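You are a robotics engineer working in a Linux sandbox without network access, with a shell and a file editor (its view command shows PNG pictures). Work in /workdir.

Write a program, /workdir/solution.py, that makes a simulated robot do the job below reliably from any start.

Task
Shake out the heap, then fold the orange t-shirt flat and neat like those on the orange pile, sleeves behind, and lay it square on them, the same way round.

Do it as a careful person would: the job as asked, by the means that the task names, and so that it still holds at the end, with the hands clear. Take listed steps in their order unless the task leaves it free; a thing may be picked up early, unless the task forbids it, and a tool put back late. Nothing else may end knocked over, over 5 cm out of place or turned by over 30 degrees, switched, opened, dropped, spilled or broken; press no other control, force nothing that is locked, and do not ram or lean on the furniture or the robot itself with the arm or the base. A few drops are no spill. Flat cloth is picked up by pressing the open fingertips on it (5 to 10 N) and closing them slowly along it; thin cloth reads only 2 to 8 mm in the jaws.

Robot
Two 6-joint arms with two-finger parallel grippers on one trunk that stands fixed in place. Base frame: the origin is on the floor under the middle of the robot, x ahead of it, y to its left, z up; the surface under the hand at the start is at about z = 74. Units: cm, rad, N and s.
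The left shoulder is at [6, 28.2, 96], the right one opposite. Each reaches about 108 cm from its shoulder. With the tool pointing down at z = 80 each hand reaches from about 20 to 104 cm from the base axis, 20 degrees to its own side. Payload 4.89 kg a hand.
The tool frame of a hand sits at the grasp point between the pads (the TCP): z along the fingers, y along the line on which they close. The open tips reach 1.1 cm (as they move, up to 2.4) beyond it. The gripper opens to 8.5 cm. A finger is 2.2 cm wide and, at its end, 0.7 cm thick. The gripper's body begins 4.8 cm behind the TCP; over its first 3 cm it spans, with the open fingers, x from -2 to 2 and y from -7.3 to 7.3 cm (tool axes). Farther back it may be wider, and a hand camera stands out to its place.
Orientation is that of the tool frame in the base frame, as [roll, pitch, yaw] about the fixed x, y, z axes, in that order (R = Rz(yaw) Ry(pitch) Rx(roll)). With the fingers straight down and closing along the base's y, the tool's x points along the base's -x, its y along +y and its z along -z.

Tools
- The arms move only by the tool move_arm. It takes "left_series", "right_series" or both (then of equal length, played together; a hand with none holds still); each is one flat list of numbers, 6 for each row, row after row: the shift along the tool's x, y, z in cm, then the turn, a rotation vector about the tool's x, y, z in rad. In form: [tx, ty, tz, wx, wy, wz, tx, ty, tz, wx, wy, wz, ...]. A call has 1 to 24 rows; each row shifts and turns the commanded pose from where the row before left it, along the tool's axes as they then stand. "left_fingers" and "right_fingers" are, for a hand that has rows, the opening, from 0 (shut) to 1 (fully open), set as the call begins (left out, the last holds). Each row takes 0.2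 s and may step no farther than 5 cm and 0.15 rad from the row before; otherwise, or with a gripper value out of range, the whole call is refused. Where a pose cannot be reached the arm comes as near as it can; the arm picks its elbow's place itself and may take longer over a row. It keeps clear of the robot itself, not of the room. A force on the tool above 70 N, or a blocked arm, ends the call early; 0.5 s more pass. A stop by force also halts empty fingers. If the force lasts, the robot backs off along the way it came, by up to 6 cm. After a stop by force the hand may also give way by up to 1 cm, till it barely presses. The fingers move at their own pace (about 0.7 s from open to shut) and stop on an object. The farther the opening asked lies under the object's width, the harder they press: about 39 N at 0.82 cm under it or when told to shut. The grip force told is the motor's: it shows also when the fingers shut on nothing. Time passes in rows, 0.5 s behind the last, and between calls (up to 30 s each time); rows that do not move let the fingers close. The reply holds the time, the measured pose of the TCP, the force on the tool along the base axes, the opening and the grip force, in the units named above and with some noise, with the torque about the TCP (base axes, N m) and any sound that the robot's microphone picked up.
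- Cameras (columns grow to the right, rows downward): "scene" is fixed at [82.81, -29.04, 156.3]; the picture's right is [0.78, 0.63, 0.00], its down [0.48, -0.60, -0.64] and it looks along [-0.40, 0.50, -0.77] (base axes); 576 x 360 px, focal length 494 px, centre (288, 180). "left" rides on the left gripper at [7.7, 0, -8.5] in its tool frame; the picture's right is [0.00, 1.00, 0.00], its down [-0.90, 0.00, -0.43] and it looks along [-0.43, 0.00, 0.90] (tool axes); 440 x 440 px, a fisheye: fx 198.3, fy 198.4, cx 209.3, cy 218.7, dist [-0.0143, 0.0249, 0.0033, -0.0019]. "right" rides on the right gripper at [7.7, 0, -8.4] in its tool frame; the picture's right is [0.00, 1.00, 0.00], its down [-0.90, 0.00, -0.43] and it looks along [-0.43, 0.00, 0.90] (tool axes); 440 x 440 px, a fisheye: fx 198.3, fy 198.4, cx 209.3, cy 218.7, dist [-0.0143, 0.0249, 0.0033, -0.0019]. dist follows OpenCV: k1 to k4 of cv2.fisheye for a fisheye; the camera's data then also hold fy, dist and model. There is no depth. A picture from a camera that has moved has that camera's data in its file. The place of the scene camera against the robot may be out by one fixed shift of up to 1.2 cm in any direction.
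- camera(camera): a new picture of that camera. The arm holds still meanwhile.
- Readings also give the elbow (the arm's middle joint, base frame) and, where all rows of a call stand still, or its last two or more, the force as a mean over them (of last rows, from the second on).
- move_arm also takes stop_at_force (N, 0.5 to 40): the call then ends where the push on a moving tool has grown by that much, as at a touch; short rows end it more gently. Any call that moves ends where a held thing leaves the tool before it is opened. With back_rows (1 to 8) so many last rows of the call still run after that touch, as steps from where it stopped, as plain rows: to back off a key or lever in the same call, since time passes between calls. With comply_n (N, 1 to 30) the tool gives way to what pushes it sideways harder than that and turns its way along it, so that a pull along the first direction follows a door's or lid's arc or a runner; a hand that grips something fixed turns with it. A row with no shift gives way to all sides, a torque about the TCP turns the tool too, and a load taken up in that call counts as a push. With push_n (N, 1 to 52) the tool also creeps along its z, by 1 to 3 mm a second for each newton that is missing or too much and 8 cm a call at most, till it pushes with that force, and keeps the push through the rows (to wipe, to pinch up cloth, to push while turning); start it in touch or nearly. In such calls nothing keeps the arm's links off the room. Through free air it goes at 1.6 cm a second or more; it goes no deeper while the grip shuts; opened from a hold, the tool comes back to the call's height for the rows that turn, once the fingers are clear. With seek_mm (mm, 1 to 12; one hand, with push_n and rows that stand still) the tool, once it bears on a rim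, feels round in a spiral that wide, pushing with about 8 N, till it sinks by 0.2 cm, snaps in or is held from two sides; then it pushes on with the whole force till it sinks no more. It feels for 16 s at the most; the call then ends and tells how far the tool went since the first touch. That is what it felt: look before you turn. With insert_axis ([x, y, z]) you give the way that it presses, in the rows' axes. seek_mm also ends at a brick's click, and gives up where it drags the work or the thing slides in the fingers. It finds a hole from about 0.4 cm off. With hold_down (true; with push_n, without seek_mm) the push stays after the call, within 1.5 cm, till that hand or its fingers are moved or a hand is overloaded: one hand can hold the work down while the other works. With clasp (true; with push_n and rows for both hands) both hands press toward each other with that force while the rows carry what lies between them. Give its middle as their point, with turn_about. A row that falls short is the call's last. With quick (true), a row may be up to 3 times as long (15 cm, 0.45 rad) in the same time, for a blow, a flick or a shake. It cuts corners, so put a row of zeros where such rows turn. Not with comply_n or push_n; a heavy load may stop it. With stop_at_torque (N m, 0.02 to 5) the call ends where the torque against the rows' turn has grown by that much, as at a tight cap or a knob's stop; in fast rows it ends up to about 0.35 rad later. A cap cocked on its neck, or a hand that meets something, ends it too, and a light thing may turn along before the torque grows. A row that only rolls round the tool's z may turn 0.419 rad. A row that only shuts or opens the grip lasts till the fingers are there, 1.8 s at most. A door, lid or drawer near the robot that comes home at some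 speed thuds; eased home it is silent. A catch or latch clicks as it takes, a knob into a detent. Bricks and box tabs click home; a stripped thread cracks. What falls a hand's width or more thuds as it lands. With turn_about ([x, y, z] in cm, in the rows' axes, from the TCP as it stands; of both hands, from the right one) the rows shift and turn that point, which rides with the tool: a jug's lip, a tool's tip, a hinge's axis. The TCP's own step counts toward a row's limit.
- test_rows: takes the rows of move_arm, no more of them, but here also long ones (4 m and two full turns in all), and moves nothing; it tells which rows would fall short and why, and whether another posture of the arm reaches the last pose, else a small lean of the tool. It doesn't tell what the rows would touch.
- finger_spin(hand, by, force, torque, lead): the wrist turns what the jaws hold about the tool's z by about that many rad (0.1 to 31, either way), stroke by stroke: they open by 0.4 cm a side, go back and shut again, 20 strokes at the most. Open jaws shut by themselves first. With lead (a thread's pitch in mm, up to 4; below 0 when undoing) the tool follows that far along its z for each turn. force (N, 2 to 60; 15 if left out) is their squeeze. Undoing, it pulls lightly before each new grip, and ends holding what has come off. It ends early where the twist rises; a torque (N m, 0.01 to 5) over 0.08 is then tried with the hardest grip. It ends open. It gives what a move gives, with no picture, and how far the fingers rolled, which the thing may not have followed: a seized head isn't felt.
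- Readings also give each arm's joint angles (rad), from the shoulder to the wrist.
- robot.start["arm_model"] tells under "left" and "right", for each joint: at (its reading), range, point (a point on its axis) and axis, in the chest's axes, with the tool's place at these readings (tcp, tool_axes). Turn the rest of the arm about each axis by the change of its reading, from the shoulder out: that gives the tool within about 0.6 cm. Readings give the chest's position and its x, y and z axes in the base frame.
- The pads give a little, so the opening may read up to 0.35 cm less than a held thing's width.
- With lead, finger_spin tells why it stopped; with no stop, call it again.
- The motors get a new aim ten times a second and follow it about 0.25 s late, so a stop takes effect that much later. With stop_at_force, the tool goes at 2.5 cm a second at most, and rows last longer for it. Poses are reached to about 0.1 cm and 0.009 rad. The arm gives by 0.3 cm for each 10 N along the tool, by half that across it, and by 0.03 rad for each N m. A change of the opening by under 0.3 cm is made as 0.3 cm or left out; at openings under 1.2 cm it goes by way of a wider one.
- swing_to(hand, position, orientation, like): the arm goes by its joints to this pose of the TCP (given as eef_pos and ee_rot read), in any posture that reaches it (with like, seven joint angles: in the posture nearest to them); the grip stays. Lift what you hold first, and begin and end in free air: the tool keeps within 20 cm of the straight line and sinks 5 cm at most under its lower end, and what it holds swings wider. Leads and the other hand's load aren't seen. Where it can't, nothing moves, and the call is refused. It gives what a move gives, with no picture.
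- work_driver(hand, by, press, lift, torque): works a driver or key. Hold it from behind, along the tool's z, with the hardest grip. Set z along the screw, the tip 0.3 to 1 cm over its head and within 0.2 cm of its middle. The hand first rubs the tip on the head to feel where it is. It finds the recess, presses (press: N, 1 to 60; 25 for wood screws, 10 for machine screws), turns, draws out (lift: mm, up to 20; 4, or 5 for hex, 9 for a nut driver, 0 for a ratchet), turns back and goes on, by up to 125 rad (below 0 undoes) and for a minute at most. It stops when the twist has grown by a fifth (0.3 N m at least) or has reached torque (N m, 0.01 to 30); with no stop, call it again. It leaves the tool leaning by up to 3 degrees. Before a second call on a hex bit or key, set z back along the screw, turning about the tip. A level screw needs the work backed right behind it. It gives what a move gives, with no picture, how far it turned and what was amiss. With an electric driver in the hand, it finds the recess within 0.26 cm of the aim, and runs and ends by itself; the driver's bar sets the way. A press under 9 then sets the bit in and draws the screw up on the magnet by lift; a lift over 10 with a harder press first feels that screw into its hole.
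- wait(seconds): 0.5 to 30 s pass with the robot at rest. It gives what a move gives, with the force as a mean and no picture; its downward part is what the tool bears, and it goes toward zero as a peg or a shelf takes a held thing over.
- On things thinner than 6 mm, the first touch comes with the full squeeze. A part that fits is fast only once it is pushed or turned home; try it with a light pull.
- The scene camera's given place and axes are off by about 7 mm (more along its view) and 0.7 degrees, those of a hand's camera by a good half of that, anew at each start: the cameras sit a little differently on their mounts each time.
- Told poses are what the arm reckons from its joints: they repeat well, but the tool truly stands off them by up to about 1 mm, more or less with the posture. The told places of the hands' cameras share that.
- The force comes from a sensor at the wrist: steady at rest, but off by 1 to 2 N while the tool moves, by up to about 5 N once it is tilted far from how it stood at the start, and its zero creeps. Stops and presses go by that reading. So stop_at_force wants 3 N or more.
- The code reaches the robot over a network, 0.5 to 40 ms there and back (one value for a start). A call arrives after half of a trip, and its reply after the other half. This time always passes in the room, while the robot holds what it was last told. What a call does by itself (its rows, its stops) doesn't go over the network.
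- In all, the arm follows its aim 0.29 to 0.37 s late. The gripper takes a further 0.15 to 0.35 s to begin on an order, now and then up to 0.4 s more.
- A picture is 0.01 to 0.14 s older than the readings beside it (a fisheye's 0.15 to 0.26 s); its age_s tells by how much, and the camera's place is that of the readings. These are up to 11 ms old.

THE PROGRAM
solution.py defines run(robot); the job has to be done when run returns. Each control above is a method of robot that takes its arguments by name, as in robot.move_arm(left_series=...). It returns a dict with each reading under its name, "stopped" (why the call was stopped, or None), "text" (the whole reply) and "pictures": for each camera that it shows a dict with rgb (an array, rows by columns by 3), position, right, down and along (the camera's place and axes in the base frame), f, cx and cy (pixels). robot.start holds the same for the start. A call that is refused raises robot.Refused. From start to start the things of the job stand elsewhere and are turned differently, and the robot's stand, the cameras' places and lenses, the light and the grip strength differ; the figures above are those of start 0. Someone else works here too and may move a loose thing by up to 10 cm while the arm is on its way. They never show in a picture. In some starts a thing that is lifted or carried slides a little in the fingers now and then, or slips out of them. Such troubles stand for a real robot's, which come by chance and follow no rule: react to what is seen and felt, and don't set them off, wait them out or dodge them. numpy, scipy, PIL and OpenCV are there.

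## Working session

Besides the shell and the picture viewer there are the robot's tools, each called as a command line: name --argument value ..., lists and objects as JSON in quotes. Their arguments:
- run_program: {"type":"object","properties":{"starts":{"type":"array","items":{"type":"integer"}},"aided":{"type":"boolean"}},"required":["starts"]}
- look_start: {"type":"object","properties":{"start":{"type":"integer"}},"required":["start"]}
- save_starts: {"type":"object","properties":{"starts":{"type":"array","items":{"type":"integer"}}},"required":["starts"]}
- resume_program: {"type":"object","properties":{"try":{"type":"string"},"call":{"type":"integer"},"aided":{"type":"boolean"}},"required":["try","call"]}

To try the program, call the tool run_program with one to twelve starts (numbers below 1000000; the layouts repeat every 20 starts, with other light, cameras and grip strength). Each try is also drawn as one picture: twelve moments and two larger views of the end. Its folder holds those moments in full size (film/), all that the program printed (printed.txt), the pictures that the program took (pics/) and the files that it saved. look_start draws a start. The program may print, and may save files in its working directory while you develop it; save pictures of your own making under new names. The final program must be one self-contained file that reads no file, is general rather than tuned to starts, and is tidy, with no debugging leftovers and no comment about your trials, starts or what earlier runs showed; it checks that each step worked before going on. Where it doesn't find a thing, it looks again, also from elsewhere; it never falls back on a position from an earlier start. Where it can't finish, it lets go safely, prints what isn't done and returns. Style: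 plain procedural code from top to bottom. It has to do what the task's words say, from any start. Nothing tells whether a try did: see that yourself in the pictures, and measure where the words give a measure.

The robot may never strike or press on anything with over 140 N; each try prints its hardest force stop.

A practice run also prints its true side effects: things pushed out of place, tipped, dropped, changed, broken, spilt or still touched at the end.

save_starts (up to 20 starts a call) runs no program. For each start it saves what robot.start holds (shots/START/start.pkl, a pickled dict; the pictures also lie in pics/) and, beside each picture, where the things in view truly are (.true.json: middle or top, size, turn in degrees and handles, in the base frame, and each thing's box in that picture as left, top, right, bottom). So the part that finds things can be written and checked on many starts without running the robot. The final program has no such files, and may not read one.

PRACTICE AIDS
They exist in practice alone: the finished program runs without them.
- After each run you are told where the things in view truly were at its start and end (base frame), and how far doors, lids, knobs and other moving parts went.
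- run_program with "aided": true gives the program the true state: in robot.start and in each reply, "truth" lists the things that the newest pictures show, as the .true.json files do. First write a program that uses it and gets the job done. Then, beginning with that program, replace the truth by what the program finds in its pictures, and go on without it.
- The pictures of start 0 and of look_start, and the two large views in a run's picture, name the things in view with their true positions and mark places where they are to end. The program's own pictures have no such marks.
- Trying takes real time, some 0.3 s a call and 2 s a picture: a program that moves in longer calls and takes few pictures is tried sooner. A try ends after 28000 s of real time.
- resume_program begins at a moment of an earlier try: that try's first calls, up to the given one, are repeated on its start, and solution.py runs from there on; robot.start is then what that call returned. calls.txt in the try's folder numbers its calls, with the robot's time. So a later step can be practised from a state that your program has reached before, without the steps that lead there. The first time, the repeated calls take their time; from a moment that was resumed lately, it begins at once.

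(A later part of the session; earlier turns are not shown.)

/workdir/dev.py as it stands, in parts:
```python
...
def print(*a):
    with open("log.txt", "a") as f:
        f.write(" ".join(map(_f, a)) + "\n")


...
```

```bash
cd /workdir; sed -n 420,974p solution.py
```

```text
    """Find the heap, the pile and a place to work. Returns the view and the heap's mask."""
    for pics in surveys():
        view = merged_view(pics, 2.0)
        found = sorted(patches(view["cloth"])[:2], key=squareness)
        if len(found) == 2 and squareness(found[1]) > 0.86:
            heap, pile = found
            taken = (view["coloured"] & ~morph(heap, cv2.MORPH_DILATE, 3.0)) | ~view["seen"]
            state["room"] = -depth_inside(taken & (MAP_XY[..., 0] < REACH))
            state["work"] = find_work_place(state["room"])
            state["pile"], state["by_pile"] = MAP_XY[pile].mean(0), morph(pile, cv2.MORPH_DILATE, 2.0)
            return shirt_in(pics)
    raise Setback("the heap and the pile were not both found")


def shirt_in(pics, level=0.8):
    """The pictures' view, and the mask of the largest piece of cloth beside the pile."""
    view = merged_view(pics, level)
    found = patches(view["cloth"] & ~state["by_pile"])
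    require(found, "the shirt is not in view")
    return view, found[0]


def look_at_shirt(middle, height, level=0.8):
    return shirt_in(look_down(middle, height), level)


def look_at_pile():
    """Two pictures of the pile from the left hand."""
    pics = []
    for side in (-7, 7):
        spot = min(state["pile"][0] - 7, 80), state["pile"][1] + side
        move({"left": [(at_height(spot, 31), tool_down(0, (18, 0)))], "right": [parked("right")]},
             {"left": FULL_GAP}, step=10)
        move({"left": [state["aim"]["left"]]})
        pics.append(picture("left"))
    return pics


def look_down_on_pile():
    """A picture from right above the pile, with the left hand turned so that its camera stands farthest out."""
    move({"left": [(at_height((min(state["pile"][0] - 7, 84), state["pile"][1] - 3.3), 30), tool_down(-155))]}, step=10)
    move({"left": [state["aim"]["left"]]})
    return picture("left")


def pile_in(view):
    found = patches(view["cloth"])
    require(found, "the pile is not in view")
    return min(found, key=lambda mask: distance(MAP_XY[mask].mean(0), state["pile"]))


# ---------------------------------------------------------------- hanging cloth from both hands

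def pair_pose(middle, half, height, lean, line=(0.0, 1.0), tilt=0.0):
    """Both hands' poses for holding cloth stretched along a line, which runs from the right hand to the left."""
    line, poses = np.asarray(line), {}
    for hand in HANDS:
        xy = middle + SIDE[hand] * half * line
        pointing = reach_lean(hand, xy, height) + (tilt, 0) - SIDE[hand] * lean * line
        poses[hand] = tips_at(xy, height, tool_down(heading(line) + state["grip_yaw"][hand], pointing))
    return poses


def move_pair(poses, **options):
    move({hand: [pose[hand] for pose in poses] for hand in HANDS}, **options)


def hang_up(left, right, hang, height, slack, deeper=0.0, least=EMPTY_GAP):
    """Lift the cloth by two places and turn it across the robot's front. Returns half the hands' distance.

    The fingers close across the line between the places, and lean only along it.
    """
    middle, line, half = (left + right) / 2, unit(left - right), distance(left, right) / 2
    state["grip_yaw"] = {hand: yaw + 180 * (direction(heading(line) + yaw)[0] < -0.6)
                         for hand, yaw in zip(HANDS, (180, 0))}
    lean, grips = 20 if half < 13 else 8, {}
    for hand, xy in zip(HANDS, (left, right)):
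        pointing = (reach_lean(hand, xy, 0) @ line - SIDE[hand] * lean) * line
        grips[hand] = xy, tool_down(heading(line) + state["grip_yaw"][hand], pointing), deeper - SIDE[hand] * 0.5 * line
    pinch(grips, 4.2, least)
    rising = [pair_pose(middle, half, 4, lean, line)]
    half, turn = max(half - slack, 6.5), (heading(line) + 90) % 360 - 180
    for part in np.linspace(0, 1, 7)[1:]:
        rising.append(pair_pose(middle + (hang - middle) * part, half, 4 + (height - 4) * min(1, 1.25 * part),
                                lean + (35 - lean) * part, direction(90 + min(1, 1.3 * (1 - part)) * turn)))
    move_pair(rising, step=6)
    check_hold(HANDS)
    return half


def pull_between_hands():
    return (reading("right", "wrist_force")[1] - reading("left", "wrist_force")[1]) / 2


def stretch(hang, half, height, step):
    """Move the hands apart until the cloth between them pulls. Returns half the distance at which it is just taut."""
    slack, pull = pull_between_hands(), 0.0
    while half < 27 and pull < 1.8:
        half += step if pull < 0.8 else step / 2
        move_pair([pair_pose(hang, half, height, 35)])
        check_hold(HANDS)
        pull = pull_between_hands() - slack
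    return half - np.clip((pull - 2.0) / 4, 0.0, step)


def shake(hang, half, height):
    flicks = [pair_pose(hang + (x, 0), half - 0.4, height + z, 35) for x, z in ((3, 7), (3, 7), (-3, -4), (-3, -4))]
    move_pair(flicks * 2 + [pair_pose(hang, half, height, 35)], step=14.5)
    check_hold(HANDS)


def let_go(middle, half, height, gap):
    check_hold(HANDS)
    set_fingers(HANDS, gap)
    move_pair([pair_pose(middle, half + 1, height, 10)], step=9)


# ---------------------------------------------------------------- moving cloth with one hand

def draw_in(hand):
    """Lift the cloth that one hand holds clear of everything, shake it and draw it over the work place."""
    place, work = state["aim"][hand][0], state["work"]

    def pose(xy, height):
        return tips_at(xy, height, tool_down(0, reach_lean(hand, xy, height)))

    far = place[0] > 70
    clear = [pose(place[:2], 25), pose((70, work[1]), 44)] if far else [pose(place[:2], 50)]
    move({hand: clear + [pose(work - (18, 0), 54)], other(hand): [parked(other(hand))] * (len(clear) + 1)}, step=6)
    move({hand: [pose(work - (x, 0), height) for x, height in ((22, 43), (22, 43), (18, 54), (18, 54)) * 2]}, step=14.5)
    move({hand: [pose(work - (20, 0), 44), pose((work[0] + 17, work[1] / 3), 5)]})
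    set_fingers([hand], 4.2)
    lift(hand, 12)
    state["lifts"] = 0


def loose_end(mask):
    """One of the places just inside the cloth that jut out, are easy to reach and are far from other things."""
    inner = depth_inside(mask) > 1.5
    spots = MAP_XY[inner]
    merit = np.clip(state["room"][inner], 0, 8) - 12 * cloth_share(mask)[inner] - 0.1 * distance(spots, state["work"])
    return spots[np.random.choice(np.argsort(-merit)[:100])]


def fetch(spot):
    """Pinch the cloth with one hand, at whatever height it lies, and draw it in."""
    hand = "left" if spot[1] > 0 else "right"
    axes = tool_down(0, reach_lean(hand, spot, 0))
    travel({hand: tips_at(spot, 15, axes, 4.2), other(hand): parked(other(hand))}, {hand: 4.2})
    move({hand: [tips_at(spot, 0.3, axes, 4.2)]}, stop_at_force=4)
    set_fingers([hand], 0, push_n=6)
    check_hold([hand])
    draw_in(hand)


def free_hands():
    """Lay down whatever the hands still hold, and take them up and apart."""
    first, last = sorted(HANDS, key=holding)
    for hand in (first, last):
        if hand == last and holding(hand):
            with suppress(Setback):
                draw_in(hand)
        with suppress(Setback):
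            set_fingers([hand], 4.2)
        for shift in ((0, 0, 6), (0, 6 * SIDE[hand], 5)):
            with suppress(Setback):
                move({hand: [shifted(hand, shift)]})


def search_shirt():
    """Take the shirt off the pile if it lies there, and look for it all over the table."""
    if "pile_height" in state and top_height(look_at_pile(), state["pile"]) > state["pile_height"] + 1.2:
        fetch(state["pile"] - (3, 0))
    for pics in surveys():
        with suppress(Setback):
            return shirt_in(pics)
    raise Setback("the shirt was not found")


# ---------------------------------------------------------------- shaking out

def arm_clearance(left, right):
    """How far each hand at these places stays on its own side of the other arm; 0 if one is out of reach."""
    clearance = distance(left, right)
    for hand, own, others in (("left", left, right), ("right", right, left)):
        if distance(own, REACH_CENTRE[hand]) > REACH or own[0] > REACH:
            return 0.0
        beyond, beside = axes_of(unit(own - SHOULDER[hand])) @ (others - own)
        if beyond < 0:
            clearance = min(clearance, -SIDE[hand] * beside)
    return clearance


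def hands_for(first, second):
    """The two places as those of the left and the right hand, or None if the hands cannot take both."""
    if distance(first, second) < 14 or sample(state["room"], [first, second]).min() < 4.5:
        return None
    grips = max((first, second), (second, first), key=lambda pair: arm_clearance(*pair))
    just_tried = distance(grips, state["grips"]).max() < 1.5
    return grips if arm_clearance(*grips) > 9.5 and not just_tried else None


def find_hem(mask):
    """A straight end of the hem's width between square corners: those corners and the direction into the cloth."""
    depth = depth_inside(mask)
    shape = np.array([[0, v] for v in np.linspace(-14, 14, 11)]
                     + [[u, side * HALF_WIDTH] for u in np.linspace(1.5, 16, 6) for side in (-1, 1)])
    best, hem = 1.3, None
    for (p, _), (q, _) in combinations(corners(mask), 2):
        for inward in (across(unit(p - q)), across(unit(q - p))):
            misfit = abs(sample(depth, (p + q) / 2 + shape @ axes_of(inward))).mean()
            if 26 < distance(p, q) < 35 and misfit < best:
                best, hem = misfit, (p, q, inward)
    return hem


def face_up(view, mask, middle, inward):
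    """Whether the print's wide lower end shows where a shirt with this hem has it."""
    midriff = abs((MAP_XY - middle) @ across(inward)) < 11
    u, v = axes_of(inward) @ (print_places(view, mask & midriff) - middle).T
    if len(u) * CELL ** 2 < 10:
        return False
    lowest = np.percentile(u, 3)
    one_side, other_side = np.percentile(v[u < lowest + 3.5], [1, 99])
    return 14 < lowest < 22 and other_side - one_side > 7.8 and abs(one_side + other_side) < 7


def fit_flat_shirt(mask, middle, inward):
    """The middle of the hem and the direction to the neck if the shirt lies at its full length, else None."""
    def hem_shape(p):
        sides = [[u, side * p[3]] for u in range(2, 20, 3) for side in (-1, 1)]
        return p[:2] + ([[0, v] for v in np.linspace(-13, 13, 11)] + sides) @ axes_of(direction(np.degrees(p[2])))

    fit, hem_misfit = fit_outline(mask, hem_shape, [[*middle, np.radians(heading(inward)), HALF_WIDTH]])
    axes = axes_of(direction(np.degrees(fit[2])))
    shift, neck_misfit = fit_neck(mask, fit[:2], axes, 0.0)
    full_size = fit[3] > HALF_WIDTH - 0.9 and -1.4 < shift[0] < 2.3
    if max(hem_misfit, neck_misfit) < 0.4 and full_size and abs(shift[1]) < 2.5:
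        return fit[:2], unit((NECK[0] + shift) @ axes)
    return None


def choose_grips(mask, candidates, drawn):
    """The corners to lift crumpled cloth by: far apart or, once it has been drawn out, its tail and one next to it."""
    def merit(pair):
        (p, a), (q, b) = pair
        if drawn is None:
            return distance(p, q) - 15 * (a + b)
        trailing = max(-p @ drawn - 25 * a, -q @ drawn - 25 * b)
        return 3 * trailing - abs(distance(p, q) - 32) / 3 - 25 * (a + b) - 0.1 * (p + q) @ drawn

    for (p, _), (q, _) in sorted(combinations(candidates, 2), key=merit, reverse=True):
        grips = hands_for(grip_point(mask, p), grip_point(mask, q))
        if grips:
            return grips
    return None


def shake_and_lay(left, right, trail=None, by_hem=False):
    """Shake the cloth out by two places and draw it over the table. Returns the direction in which the hands drew.

    The cloth ends on that side of the line between the places to which trail points. Hands that are
    far apart end higher, over what stands beside the work place.
    """
    state["lifts"], state["grips"] = state["lifts"] + 1, (left, right)
    ahead = np.array([1.0 if trail is None else np.sign(trail @ across(left - right)), 0.0])
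    work, hang = state["work"], state["work"] - 6 * ahead
    if by_hem:
        half = stretch(hang, hang_up(left, right, hang, 50, 0.5, trail, ONE_LAYER_GAP), 50, 0.8)
    else:
        half = stretch(hang, hang_up(left, right, hang, 50, 1.0), 50, 1.4)
    shake(hang, half, 50)
    low = np.clip(half - 14, 4, 8)
    move_pair([pair_pose(work + x * ahead, half, height, lean)
               for x, height, lean in ((-24, 47, 30), (-19, 39, 28), (14, low + 2.5, 15), (20, low, 12))])
    let_go(work + 21.5 * ahead, half, low + 7, 4.5)
    return ahead


def spread_out(view, mask):
    """Shake and lay the shirt until it lies flat and face up, pointing toward the robot or away from it.

    It is lifted by corners until the hem shows, by its top if need be to bring its face up, and last
    by the hem. When that gets nowhere, it is hung from one hand so that its folds fall out.
    """
    held, drawn = None, None
    while state["reply"]["time"] < TIME_LIMIT:
        hem, candidates, grips, trail = find_hem(mask), corners(mask), None, None
        if hem:
            p, q, inward = hem
            face = held == "top" or face_up(view, mask, (p + q) / 2, inward)
            flat = face and held == "hem" and abs(inward[0]) > 0.9 and fit_flat_shirt(mask, (p + q) / 2, inward)
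            if flat:
                state["lifts"] = MOST_LIFTS
                return mask, *flat
            if face and held != "hem":
                grips = hands_for(*(grip_point(mask, corner) + 0.8 * inward for corner in (p, q)))
            held, trail = "hem" if grips else "top", -inward if face and not grips else inward
            grips = grips or choose_grips(mask, [c for c in candidates if (c[0] - p) @ inward > 15], None)
        else:
            held, grips = "corners", choose_grips(mask, candidates, drawn)
        if grips and state["lifts"] < MOST_LIFTS + {"corners": 0, "top": 4, "hem": 6}[held]:
            drawn = shake_and_lay(*grips, trail, held == "hem")
        else:
            fetch(loose_end(mask))
            held, drawn = None, None
        view, mask = look_at_shirt(state["work"], 42)
    raise Setback("the shirt would not lie flat in time")


# ---------------------------------------------------------------- folding

def fold_place():
    return np.array([54.0, state["work"][1]])


def fold_first_side(mask, hem, along):
    """Hang the shirt from one fold line, so that this side falls behind, and draw it face down over the table."""
    work, axes = fold_place(), axes_of(along)
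    local = (outline(mask) - hem) @ axes.T
    top = local[abs(local[:, 1] - SHOULDER_FOLD) < 0.5, 0].max()
    left, right = hem + np.array([[1.6, HEM_FOLD], [top - 1.6, SHOULDER_FOLD]]) @ axes
    half = stretch(work + (6, 0), hang_up(left, right, work + (6, 0), 40, 0.2, np.zeros(2)), 40, 0.7)
    shake(work + (6, 0), half, 40)
    move_pair([pair_pose(work + (x, 0), half, height, lean, tilt=tilt)
               for x, height, lean, tilt in ((27, 38, 28, 0), (15, 25, 25, 0), (-9, 5, 15, 8), (-13, 1.2, 10, 12))],
              step=3.5)
    let_go(work - (14.5, 0), half, 11, 3.5)


def measure_folded_side():
    """Check the first fold. Returns the mask, the fold's end at the hem, its axes and its distance from the neck."""
    _, mask = look_at_shirt(fold_place(), 38)
    edge = outline(mask)
    shape = np.array([[u, 0] for u in range(3, 37, 3)] + [[0, w] for w in range(3, 22, 3)])
    fit, fold_misfit = fit_outline(mask, lambda p: p[:2] + shape @ axes_of(direction(np.degrees(p[2]) - 90)),
                                   [[np.percentile(edge[:, 0], 10), np.percentile(edge[:, 1], 92), 0.01]])
    corner, axes = fit[:2], axes_of(direction(np.degrees(fit[2]) - 90))
    shift, neck_misfit = fit_neck(mask, corner, axes, 10.0)
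    require(fold_misfit < 0.35 and neck_misfit < 0.55 and -1 < shift[0] < 2.8 and 8.2 < shift[1] < 11.6,
            "the first side is not folded straight")
    return mask, corner, axes, shift[1]


def turn_over(grips, ends, over, rest, leans=None):
    """Pinch the cloth at each hand's grip and carry it in an arc to its end, in the direction over."""
    def axes(hand, part):
        yaw = (heading(over) + 45 * SIDE[hand]) % 180 - 90 - 45 * SIDE[hand]
        return tool_down(yaw, -30 * part * over + (leans[hand] if leans else 0))

    pinch({hand: (grips[hand], axes(hand, 0), 0.7 * over) for hand in HANDS}, 3.6)
    ways = {}
    for hand in HANDS:
        span = ends[hand] - grips[hand]
        ways[hand] = [tips_at(grips[hand] + span * (1 - np.cos(np.pi * part)) / 2,
                              0.4 + (rest[hand] - 0.4) * part + 0.3 * np.linalg.norm(span) * np.sin(np.pi * part),
                              axes(hand, part)) for part in np.linspace(0, 1, 13)[1:]]
    move(ways, step=3.5)
    check_hold(HANDS)
    set_fingers(HANDS, 3.0)
    move({hand: [tips_at(ends[hand] + 4.5 * over, rest[hand], axes(hand, 0.3), 3.0)] for hand in HANDS}, step=1.5)
    move({hand: [tips_at(ends[hand] + 5 * over, 13, axes(hand, 0.3))] for hand in HANDS})


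def fold_second_side(mask, corner, axes, neck):
    """Turn the other side over onto the back, by its hem corner and its sleeve."""
    local = (outline(mask) - corner) @ axes.T
    hem_edge = np.percentile(local[local[:, 0] < 6, 1], 90)
    tip = local[np.argmax(local @ (0.5, 1))]
    require(21.5 < hem_edge < 27 and tip[1] > 27, "the second side does not lie spread out")
    sleeve = (grip_point(mask, corner + tip @ axes, 3.2) - corner) @ axes.T
    places = {"left": np.array([1.8, hem_edge - 1.0]), "right": sleeve}
    widths = {"left": np.clip(2 * (hem_edge - HALF_WIDTH), HEM_WIDTH - 0.6, HEM_WIDTH),
              "right": np.clip(2 * neck, SHOULDER_WIDTH - 0.6, SHOULDER_WIDTH)}
    roundness = {"left": 3.0, "right": 2.0}
    turn_over({hand: corner + place @ axes for hand, place in places.items()},
              {hand: corner + (u, 2 * widths[hand] + roundness[hand] - w) @ axes for hand, (u, w) in places.items()},
              -axes[1], {"left": 2.2, "right": 3.0})


def measure_strip():
    """Check that both sides lie on the back. Returns the strip's mask, its middle and the direction to its collar."""
    _, mask = look_at_shirt(fold_place() - (5, 0), 36, 1.2)
    middle, sides, size = bounding_box(mask)
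    require(42 < size.max() < 46 and 17.4 < size.min() < 21.8, "the sides are not folded to the pile's width")
    along = sides[np.argmax(size)]
    return mask, middle, -np.sign(along[1]) * along


def fold_in_half(mask, middle, along):
    """Turn the hem over onto the collar."""
    axes = axes_of(along)
    local = (outline(mask) - middle) @ axes.T
    top, hem = local[:, 0].max(), np.median(local[(local[:, 0] < 0) & (abs(local[:, 1]) < 6), 0])
    low, high = np.percentile(local[local[:, 0] < hem + 5, 1], [8, 92])
    chest = np.percentile(local[abs(local[:, 0] - top + 9) < 4, 1], [10, 90]).mean()
    start, half, roundness = hem + 2.6, (high - low) / 2 - 2.4, 5.3
    end = 2 * (top - PACKET_LENGTH + state["length_miss"]) - start - roundness
    far = {hand: SIDE[hand] * (1 if middle[1] > 7 else -1) for hand in HANDS}
    turn_over({hand: middle + (start, (low + high) / 2 + far[hand] * half) @ axes for hand in HANDS},
              {hand: middle + (end, chest + far[hand] * half) @ axes for hand in HANDS}, along,
              {"left": 3.4, "right": 3.4}, {hand: (10 - 15 * far[hand]) * axes[1] for hand in HANDS})


def measure_packet(along):
    """Check the folded shirt. Returns the middle of its fold edge and the direction from there to its collar."""
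    _, mask = look_at_shirt(fold_place() - (5, 10), 32, 2.5)
    edge = outline(mask)

    def packet_shape(p):
        sides = [[u, side * p[3]] for u in range(2, 19, 2) for side in (-1, 1)]
        return p[:2] + ([[0, v] for v in np.linspace(-7, 7, 8)] + sides) @ axes_of(direction(np.degrees(p[2])))

    guess = (np.percentile(edge @ along, 5), np.percentile(edge @ across(along), [10, 90]).mean()) @ axes_of(along)
    fit, misfit = fit_outline(mask, packet_shape, [[*guess, np.radians(heading(along)), 9.2]])
    along = direction(np.degrees(fit[2]))
    length, extent = abs((edge - fit[:2]) @ axes_of(along).T).max(0)
    require(misfit < 0.45 and extent < fit[3] + 1.8, "the folded shirt is not square")
    state["length_miss"] = np.clip(state["length_miss"] + 0.7 * (length - PACKET_LENGTH), -1.2, 1.2)
    require(abs(length - PACKET_LENGTH) < 0.9 and 17.4 < 2 * fit[3] < 21.6, "the folded shirt is not the pile's size")
    return fit[:2], along


# ---------------------------------------------------------------- the pile

def print_tip(view, mask, axes):
    """The place of the print's upper end on a folded shirt with these axes."""
    local = print_places(view, mask) @ axes.T
    require(len(local) * CELL ** 2 > 8, "the print does not show")
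    return np.array([np.percentile(local[:, 0], 99.5), np.median(local[:, 1])]) @ axes


def measure_pile():
    """Look at the pile and feel its height.

    Returns its middle, its axes (toward its collar, and sideways), its size along these and its print's tip.
    """
    pics = look_at_pile()
    height = top_height(pics, state["pile"])
    view = merged_view(pics, height)
    mask = pile_in(view)
    middle, sides, size = bounding_box(mask)
    marks = print_places(view, mask)
    require(len(marks) * CELL ** 2 > 8 and squareness(mask) > 0.86, "the pile was not made out")
    offset = sides @ (middle - marks.mean(0))
    long = int(np.argmax(abs(offset)))
    axes = axes_of(sides[long] * np.sign(offset[long]))
    felt = press_on("left", middle, tool_down(heading(axes[0]), 20 * axes[0]), height + 3, max(height - 2, 0.5), 4)
    require(state["reply"]["stopped"], "the pile's top was not felt")
    lift("left", 15)
    state["pile"], state["by_pile"], state["pile_height"] = middle, morph(mask, cv2.MORPH_DILATE, 2.0), felt
    return middle, axes, size[[long, 1 - long]], print_tip(view, mask, axes)


def take_packet(edge, along):
    """Grip the middle of the fold edge with the left hand, one finger under it, and lift till the packet hangs.

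    The right hand holds the packet meanwhile, so that the jaws get deep enough to take the sleeves too.
    """
    gap, yaw = 6.5, heading(along) + 90
    axes = tool_down(yaw, 48 * along)
    upward = axes[:, 1] * np.sign(axes[2, 1])

    def finger_at(reach, height):
        return at_height(edge + reach * along, height) - tip_reach(gap) * axes[:, 2] + (gap / 2 + 0.7) * upward, axes

    move({"left": [finger_at(-3, 12)]}, {"left": gap}, step=9)
    press_on("right", edge + 14 * along, tool_down(yaw + 90, -25 * along), 6, 0.8, 4)
    move({"left": [finger_at(-3, 1.5), finger_at(-2.5, 0.2), finger_at(-1.5, 0.0)]})
    move({"left": [finger_at(4.0, 0.05)]}, step=1.0)
    play({"left": [shifted("left", (0, 0, 0.06 * k)) for k in range(1, 6)]}, {"left": 0})
    check_hold(["left"])
    move({"right": [shifted("right", (0, 0, 13)), parked("right")]}, step=9)
    move({"left": [tips_at(edge + reach * along, height, tool_down(yaw, pitch * along))
                   for reach, height, pitch in ((8.6, 12, 30), (13.6, 20, 10), (13.6, 28, 0))]}, step=3)
    check_hold(["left"])


def lay_on_pile(middle, axes, size):
    """Lower the hanging packet at the pile's far end and draw it back onto the pile, collar up.

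    The fingers stay upright till near the end, as far as the arm's reach allows, so that the packet keeps
    its shape. The thicker it reads in the jaws, the deeper it is held and the sooner the drawing ends.
    """
    near, along = middle - (state["place_miss"] + (size[0] / 2, 0)) @ axes, direction(heading(axes[0]) + 2)

    def over(reach, height, pitch, gap=0.0):
        """The pose with the fingertips at this reach from the pile's near edge and this height over it."""
        xy = near + reach * along
        pitch = max(pitch, 2 * (distance(xy, REACH_CENTRE["left"]) - 94) + 0.8 * height)
        return tips_at(xy, state["pile_height"] + height, tool_down(heading(along) - 90, pitch * along), gap)

    end = 5.9 + np.clip(4.0 * (reading("left", "finger_gap") - 0.8), -0.8, 1.0)
    move({"left": [over(2, 24.3, 0), over(21, 21, 10)]}, step=3)
    check_hold(["left"])
    move({"left": [over(20.5, 16.3, 10), over(end / 2 + 11, 10.3, 20), over(end + 2.7, 4.8, 45),
                   over(end - 0.7, 1.1, 60, 4.2), over(end, 0.8, 62, 4.2)]}, step=2.5)
    check_hold(["left"])
    set_fingers(["left"], 4.2)
    move({"left": [over(-3, 1.1, 62, 4.2), over(-6, 12, 35)]}, step=3.5)


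def pat_flat(middle, axes, size):
    """Press the shirt on the pile lightly with the open fingertips, from its fold toward its collar."""
    for reach in (3, 9, 15.5):
        press_on("left", middle + (reach - size[0] / 2) * axes[0], tool_down(heading(axes[0]), 20 * axes[0]),
                 state["pile_height"] + 6, state["pile_height"] + 0.6, 8)
        lift("left", 10)


def check_on_pile(middle, axes, size, tip):
    """Check that the shirt lies on the pile, with its print over the pile's, nothing standing out and square."""
    pics = look_at_pile()
    height = top_height(pics, middle)
    require(1.2 < height - state["pile_height"] < 5.0, "the shirt does not lie flat on the pile")
    view = merged_view(pics, height)
    miss = axes @ (print_tip(view, pile_in(view), axes) - tip) - PRINT_OFFSET
    state["place_miss"] = np.clip(state["place_miss"] + 0.5 * miss, -1.2, 1.2)
    require(np.all(abs(miss) < (1.6, 1.9)), "the shirt does not lie over the pile's middle")
    local = (outline(pile_in(merged_view(pics, state["pile_height"]))) - middle) @ axes.T
    require(np.all(local.min(0) > -size / 2 - (2.2, 2.5)) and np.all(local.max(0) < size / 2 + (4.0, 2.5)),
            "the shirt stands out over the pile")
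    from_above = pile_in(merged_view([look_down_on_pile()], state["pile_height"] + 1))
    require(squareness(from_above) > 0.868, "the shirt has lost its square shape")


# ---------------------------------------------------------------- the job

def run(robot):
    state.update(robot=robot, reply=robot.start, lifts=0, grips=np.zeros((2, 2)))
    state.update(aim={hand: measured_pose(hand) for hand in HANDS}, length_miss=0.0, place_miss=np.zeros(2))
    for _ in range(MOST_SETBACKS):
        undone = "shaken out, folded or laid on the pile"
        try:
            flat = spread_out(*(search_shirt() if "work" in state else look_at_table()))
            undone = "folded or laid on the pile"
            fold_first_side(*flat)
            fold_second_side(*measure_folded_side())
            mask, middle, along = measure_strip()
            fold_in_half(mask, middle, along)
            packet = measure_packet(along)
            undone = "laid square on the pile"
            middle, axes, size, tip = measure_pile()
            take_packet(*packet)
            lay_on_pile(middle, axes, size)
            pat_flat(middle, axes, size)
            check_on_pile(middle, axes, size, tip)
            print("The shirt lies folded on the pile.")
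            return
        except Setback as setback:
            print(f"Setback: {setback}.")
            free_hands()
        if state["reply"]["time"] > TIME_LIMIT - 400:
            break
    print(f"Not done: the shirt is not {undone}.")
```

View /workdir/runs/045_start133/film.png

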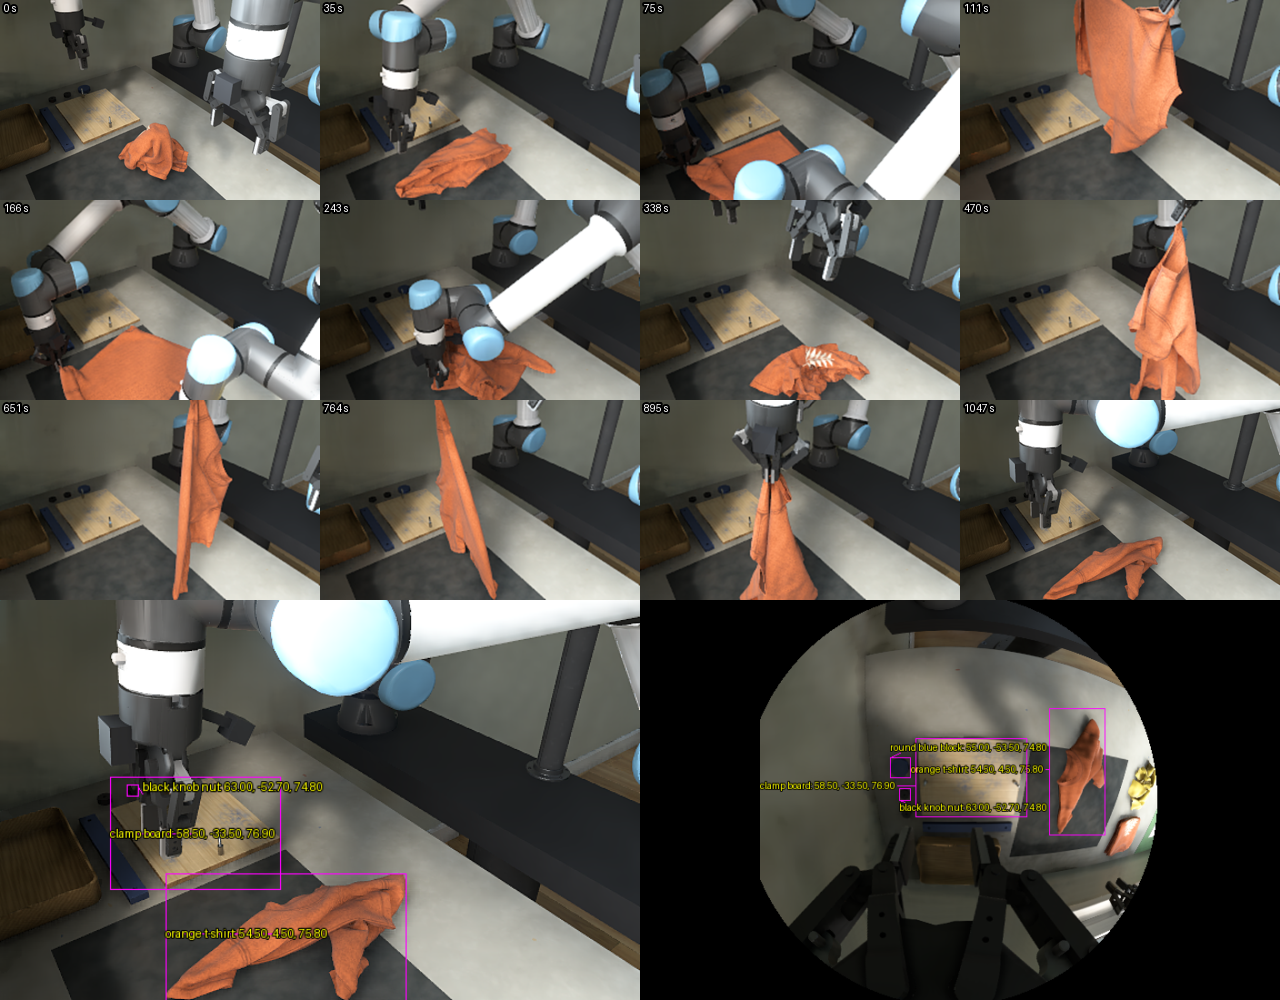

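```bash
cd /workdir; cut -c1-220 runs/045_start133/calls.txt | sed -n 1,130p
```

```text
1 1.2 s move_arm
2 2.1 s move_arm
3 2.1 s camera
4 2.1 s camera
5 3.0 s move_arm
6 3.0 s camera
7 5.2 s move_arm
8 7.0 s move_arm
9 7.0 s camera
10 7.0 s camera
11 7.8 s move_arm
12 7.8 s camera
13 10.8 s move_arm
14 12.2 s move_arm
15 14.3 s move_arm
16 16.1 s move_arm
17 17.0 s move_arm
18 18.0 s move_arm
19 19.4 s move_arm
20 20.8 s move_arm
21 21.8 s move_arm
22 22.9 s move_arm
23 26.1 s move_arm
24 28.5 s move_arm
25 32.1 s move_arm
26 33.3 s move_arm
27 34.6 s move_arm
28 35.4 s move_arm
29 36.4 s move_arm
30 37.5 s move_arm
31 39.8 s move_arm
32 41.5 s move_arm
33 41.5 s camera
34 41.5 s camera
35 43.3 s move_arm
36 43.3 s camera
37 46.1 s move_arm
38 47.7 s move_arm
39 49.9 s move_arm
40 53.4 s move_arm
41 54.2 s move_arm
42 55.0 s move_arm
43 55.9 s move_arm
44 58.3 s move_arm
45 62.9 s move_arm
46 64.4 s move_arm
47 66.1 s move_arm
48 67.9 s move_arm
49 69.6 s move_arm
50 69.6 s camera
51 69.7 s camera
52 71.9 s move_arm
53 73.4 s move_arm
54 75.4 s move_arm
55 79.5 s move_arm
56 80.4 s move_arm
57 81.2 s move_arm
58 83.7 s move_arm
59 89.0 s move_arm
60 91.3 s move_arm
61 92.3 s move_arm
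62 94.8 s move_arm
63 95.6 s move_arm
64 95.6 s camera
65 95.6 s camera
66 98.4 s move_arm
67 99.8 s move_arm
68 105.5 s move_arm
69 109.6 s move_arm
70 110.6 s move_arm
71 111.4 s move_arm
72 113.0 s move_arm
73 113.9 s move_arm
74 116.3 s move_arm
75 121.2 s move_arm
76 124.1 s move_arm
77 125.1 s move_arm
78 127.8 s move_arm
79 129.5 s move_arm
80 129.5 s camera
81 129.5 s camera
82 131.4 s move_arm
83 133.8 s move_arm
84 139.4 s move_arm
85 142.7 s move_arm
86 143.6 s move_arm
87 144.4 s move_arm
88 146.9 s move_arm
89 151.7 s move_arm
90 153.8 s move_arm
91 154.6 s move_arm
92 156.4 s move_arm
93 157.3 s move_arm
94 157.3 s camera
95 157.3 s camera
96 159.4 s move_arm
97 160.8 s move_arm
98 166.4 s move_arm
99 169.6 s move_arm
100 170.5 s move_arm
101 171.3 s move_arm
102 172.2 s move_arm
103 174.6 s move_arm
104 179.0 s move_arm
105 181.1 s move_arm
106 181.9 s move_arm
107 183.6 s move_arm
108 184.4 s move_arm
109 184.4 s camera
110 184.4 s camera
111 186.5 s move_arm
112 187.9 s move_arm
113 193.6 s move_arm
114 195.5 s move_arm
115 197.0 s move_arm
116 198.0 s move_arm
117 199.0 s move_arm
118 200.5 s move_arm
119 201.5 s move_arm
120 202.6 s move_arm
121 204.4 s move_arm
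122 205.2 s move_arm
123 205.2 s camera
124 205.2 s camera
125 207.0 s move_arm
126 207.0 s camera
127 209.7 s move_arm
128 216.4 s move_arm
129 219.4 s move_arm
130 220.8 s move_arm
```

```bash
cd /workdir; cat t31.py; python3 t31.py runs/045_start133 0 700; cut -c1-220 runs/045_start133/calls.txt | sed -n 130,260p | tr '\n' ';'
```

```text
import sys,glob,cv2,numpy as np,core as C
from devlib import *
d=sys.argv[1]; lo,hi=int(sys.argv[2]),int(sys.argv[3])
L=lambda n,h: loadpic(d+'/pics/%03d_%s.png'%(n,h))
C.surveys=lambda: iter([[L(3,'left'),L(4,'right'),L(6,'left')]]); C.state.update(grips=np.zeros((2,2))); C.look_at_table()
ims=[]
for n in sorted(int(f.split('/')[-1].split('_')[0]) for f in glob.glob(d+'/pics/*_right.png')):
    if not lo<n<=hi+1: continue
    pics=[L(n-1,'left'),L(n,'right')]
    if pics[0]['position'][2]<123: continue
    v,mask=C.shirt_in(pics); hem=C.find_hem(mask); g=0.36
    X,Y=np.meshgrid(np.arange(92,20,-g),np.arange(42,-22,-g),indexing='ij'); im=0;k=1e-9
    for p in pics:
        px,seen=C.project(p,np.dstack([X,Y,np.full(X.shape,74.8)])); w=np.exp(-abs(Y-p['position'][1])/3); im=im+cv2.remap(p['rgb'],px,None,cv2.INTER_CUBIC)*w[...,None]; k=k+w
    im=(255*np.clip(im/k[...,None]/255,0,1)**0.7).astype(np.uint8); t=''
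    if hem:
        p,q,i=hem; t='H%s'%'-+'[int(C.face_up(v,mask,(p+q)/2,i))]+(' flat' if C.fit_flat_shirt(mask,(p+q)/2,i) else '')
    cv2.putText(im,'%d %s'%(n-1,t),(2,12),0,0.45,(0,255,255),1); ims.append(im)
n=8
while len(ims)%n: ims.append(ims[0]*0)
save('viz/z.png',np.vstack([np.hstack(ims[i:i+n]) for i in range(0,len(ims),n)]))
130 220.8 s move_arm;131 222.7 s move_arm;132 223.7 s move_arm;133 224.7 s move_arm;134 226.8 s move_arm;135 227.8 s move_arm;136 228.9 s move_arm;137 231.2 s move_arm;138 232.9 s move_arm;139 232.9 s camera;140 232.9 s camera;141 233.8 s move_arm;142 233.8 s camera;143 236.2 s move_arm;144 242.7 s move_arm;145 248.4 s move_arm;146 250.7 s move_arm;147 252.1 s move_arm;148 253.2 s move_arm;149 254.2 s move_arm;150 255.6 s move_arm;151 256.7 s move_arm;152 257.7 s move_arm;153 259.8 s move_arm;154 260.6 s move_arm;155 260.6 s camera;156 260.6 s camera;157 261.7 s move_arm;158 261.7 s camera;159 264.0 s move_arm;160 270.7 s move_arm;161 272.4 s move_arm;162 275.2 s move_arm;163 276.6 s move_arm;164 277.7 s move_arm;165 278.7 s move_arm;166 280.1 s move_arm;167 281.2 s move_arm;168 282.2 s move_arm;169 284.3 s move_arm;170 285.1 s move_arm;171 285.1 s camera;172 285.1 s camera;173 286.1 s move_arm;174 286.1 s camera;175 288.5 s move_arm;176 295.3 s move_arm;177 296.9 s move_arm;178 299.5 s move_arm;179 300.9 s move_arm;180 302.0 s move_arm;181 303.0 s move_arm;182 305.5 s move_arm;183 306.5 s move_arm;184 307.5 s move_arm;185 309.6 s move_arm;186 310.5 s move_arm;187 310.5 s camera;188 310.5 s camera;189 311.3 s move_arm;190 311.3 s camera;191 313.6 s move_arm;192 320.4 s move_arm;193 323.5 s move_arm;194 326.3 s move_arm;195 327.9 s move_arm;196 329.0 s move_arm;197 330.0 s move_arm;198 332.1 s move_arm;199 333.1 s move_arm;200 334.1 s move_arm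;201 336.2 s move_arm;202 337.0 s move_arm;203 337.0 s camera;204 337.1 s camera;205 337.9 s move_arm;206 337.9 s camera;207 340.5 s move_arm;208 347.3 s move_arm;209 352.9 s move_arm;210 355.1 s move_arm;211 357.6 s move_arm;212 358.6 s move_arm;213 359.6 s move_arm;214 361.1 s move_arm;215 362.1 s move_arm;216 363.1 s move_arm;217 365.2 s move_arm;218 366.1 s move_arm;219 366.1 s camera;220 366.1 s camera;221 367.4 s move_arm;222 367.4 s camera;223 370.0 s move_arm;224 376.8 s move_arm;225 378.4 s move_arm;226 381.0 s move_arm;227 383.3 s move_arm;228 384.3 s move_arm;229 385.4 s move_arm;230 387.4 s move_arm;231 388.5 s move_arm;232 389.5 s move_arm;233 391.9 s move_arm;234 393.6 s move_arm;235 393.6 s camera;236 393.6 s camera;237 394.4 s move_arm;238 394.4 s camera;239 397.1 s move_arm;240 403.6 s move_arm;241 409.3 s move_arm;242 411.8 s move_arm;243 413.4 s move_arm;244 414.5 s move_arm;245 415.5 s move_arm;246 418.2 s move_arm;247 421.4 s move_arm;248 425.1 s move_arm;249 426.7 s move_arm;250 427.9 s move_arm;251 428.8 s move_arm;252 429.8 s move_arm;253 430.8 s move_arm;254 432.9 s move_arm;255 433.7 s move_arm;256 433.7 s camera;257 433.8 s camera;258 434.8 s move_arm;259 434.8 s camera;260 437.7 s move_arm;Traceback (most recent call last):
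  File "/workdir/t31.py", line 5, in <module>
    C.surveys=lambda: iter([[L(3,'left'),L(4,'right'),L(6,'left')]]); C.state.update(grips=np.zeros((2,2))); C.look_at_table()
                                                                                                             ~~~~~~~~~~~~~~~^^
  File "/workdir/core.py", line 431, in look_at_table
    raise Setback("the heap and the pile were not both found")
core.Setback: the heap and the pile were not both found
```

```bash
cd /workdir; sed -e "s/iter(\[\[L(3,'left'),L(4,'right'),L(6,'left')\]\])/iter([[L(3,'left'),L(4,'right'),L(6,'left')]]+([[L(9,'left'),L(10,'right'),L(12,'left')]] if glob.glob(d+'\/pics\/012_left.png') else []))/" t31.py > t34.py; python3 t34.py runs/045_start133 0 700; python3 -c "
from PIL import Image; print(Image.open('viz/z.png').size)"
```

```text
(1440, 1044)Traceback (most recent call last):
  File "/workdir/t34.py", line 5, in <module>
    C.surveys=lambda: iter([[L(3,'left'),L(4,'right'),L(6,'left')]]+([[L(9,'left'),L(10,'right'),L(12,'left')]] if glob.glob(d+'/pics/012_left.png') else [])); C.state.update(grips=np.zeros((2,2))); C.look_at_table()
                                                                                                                                                                                                       ~~~~~~~~~~~~~~~^^
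  File "/workdir/core.py", line 431, in look_at_table
    raise Setback("the heap and the pile were not both found")
core.Setback: the heap and the pile were not both found
```

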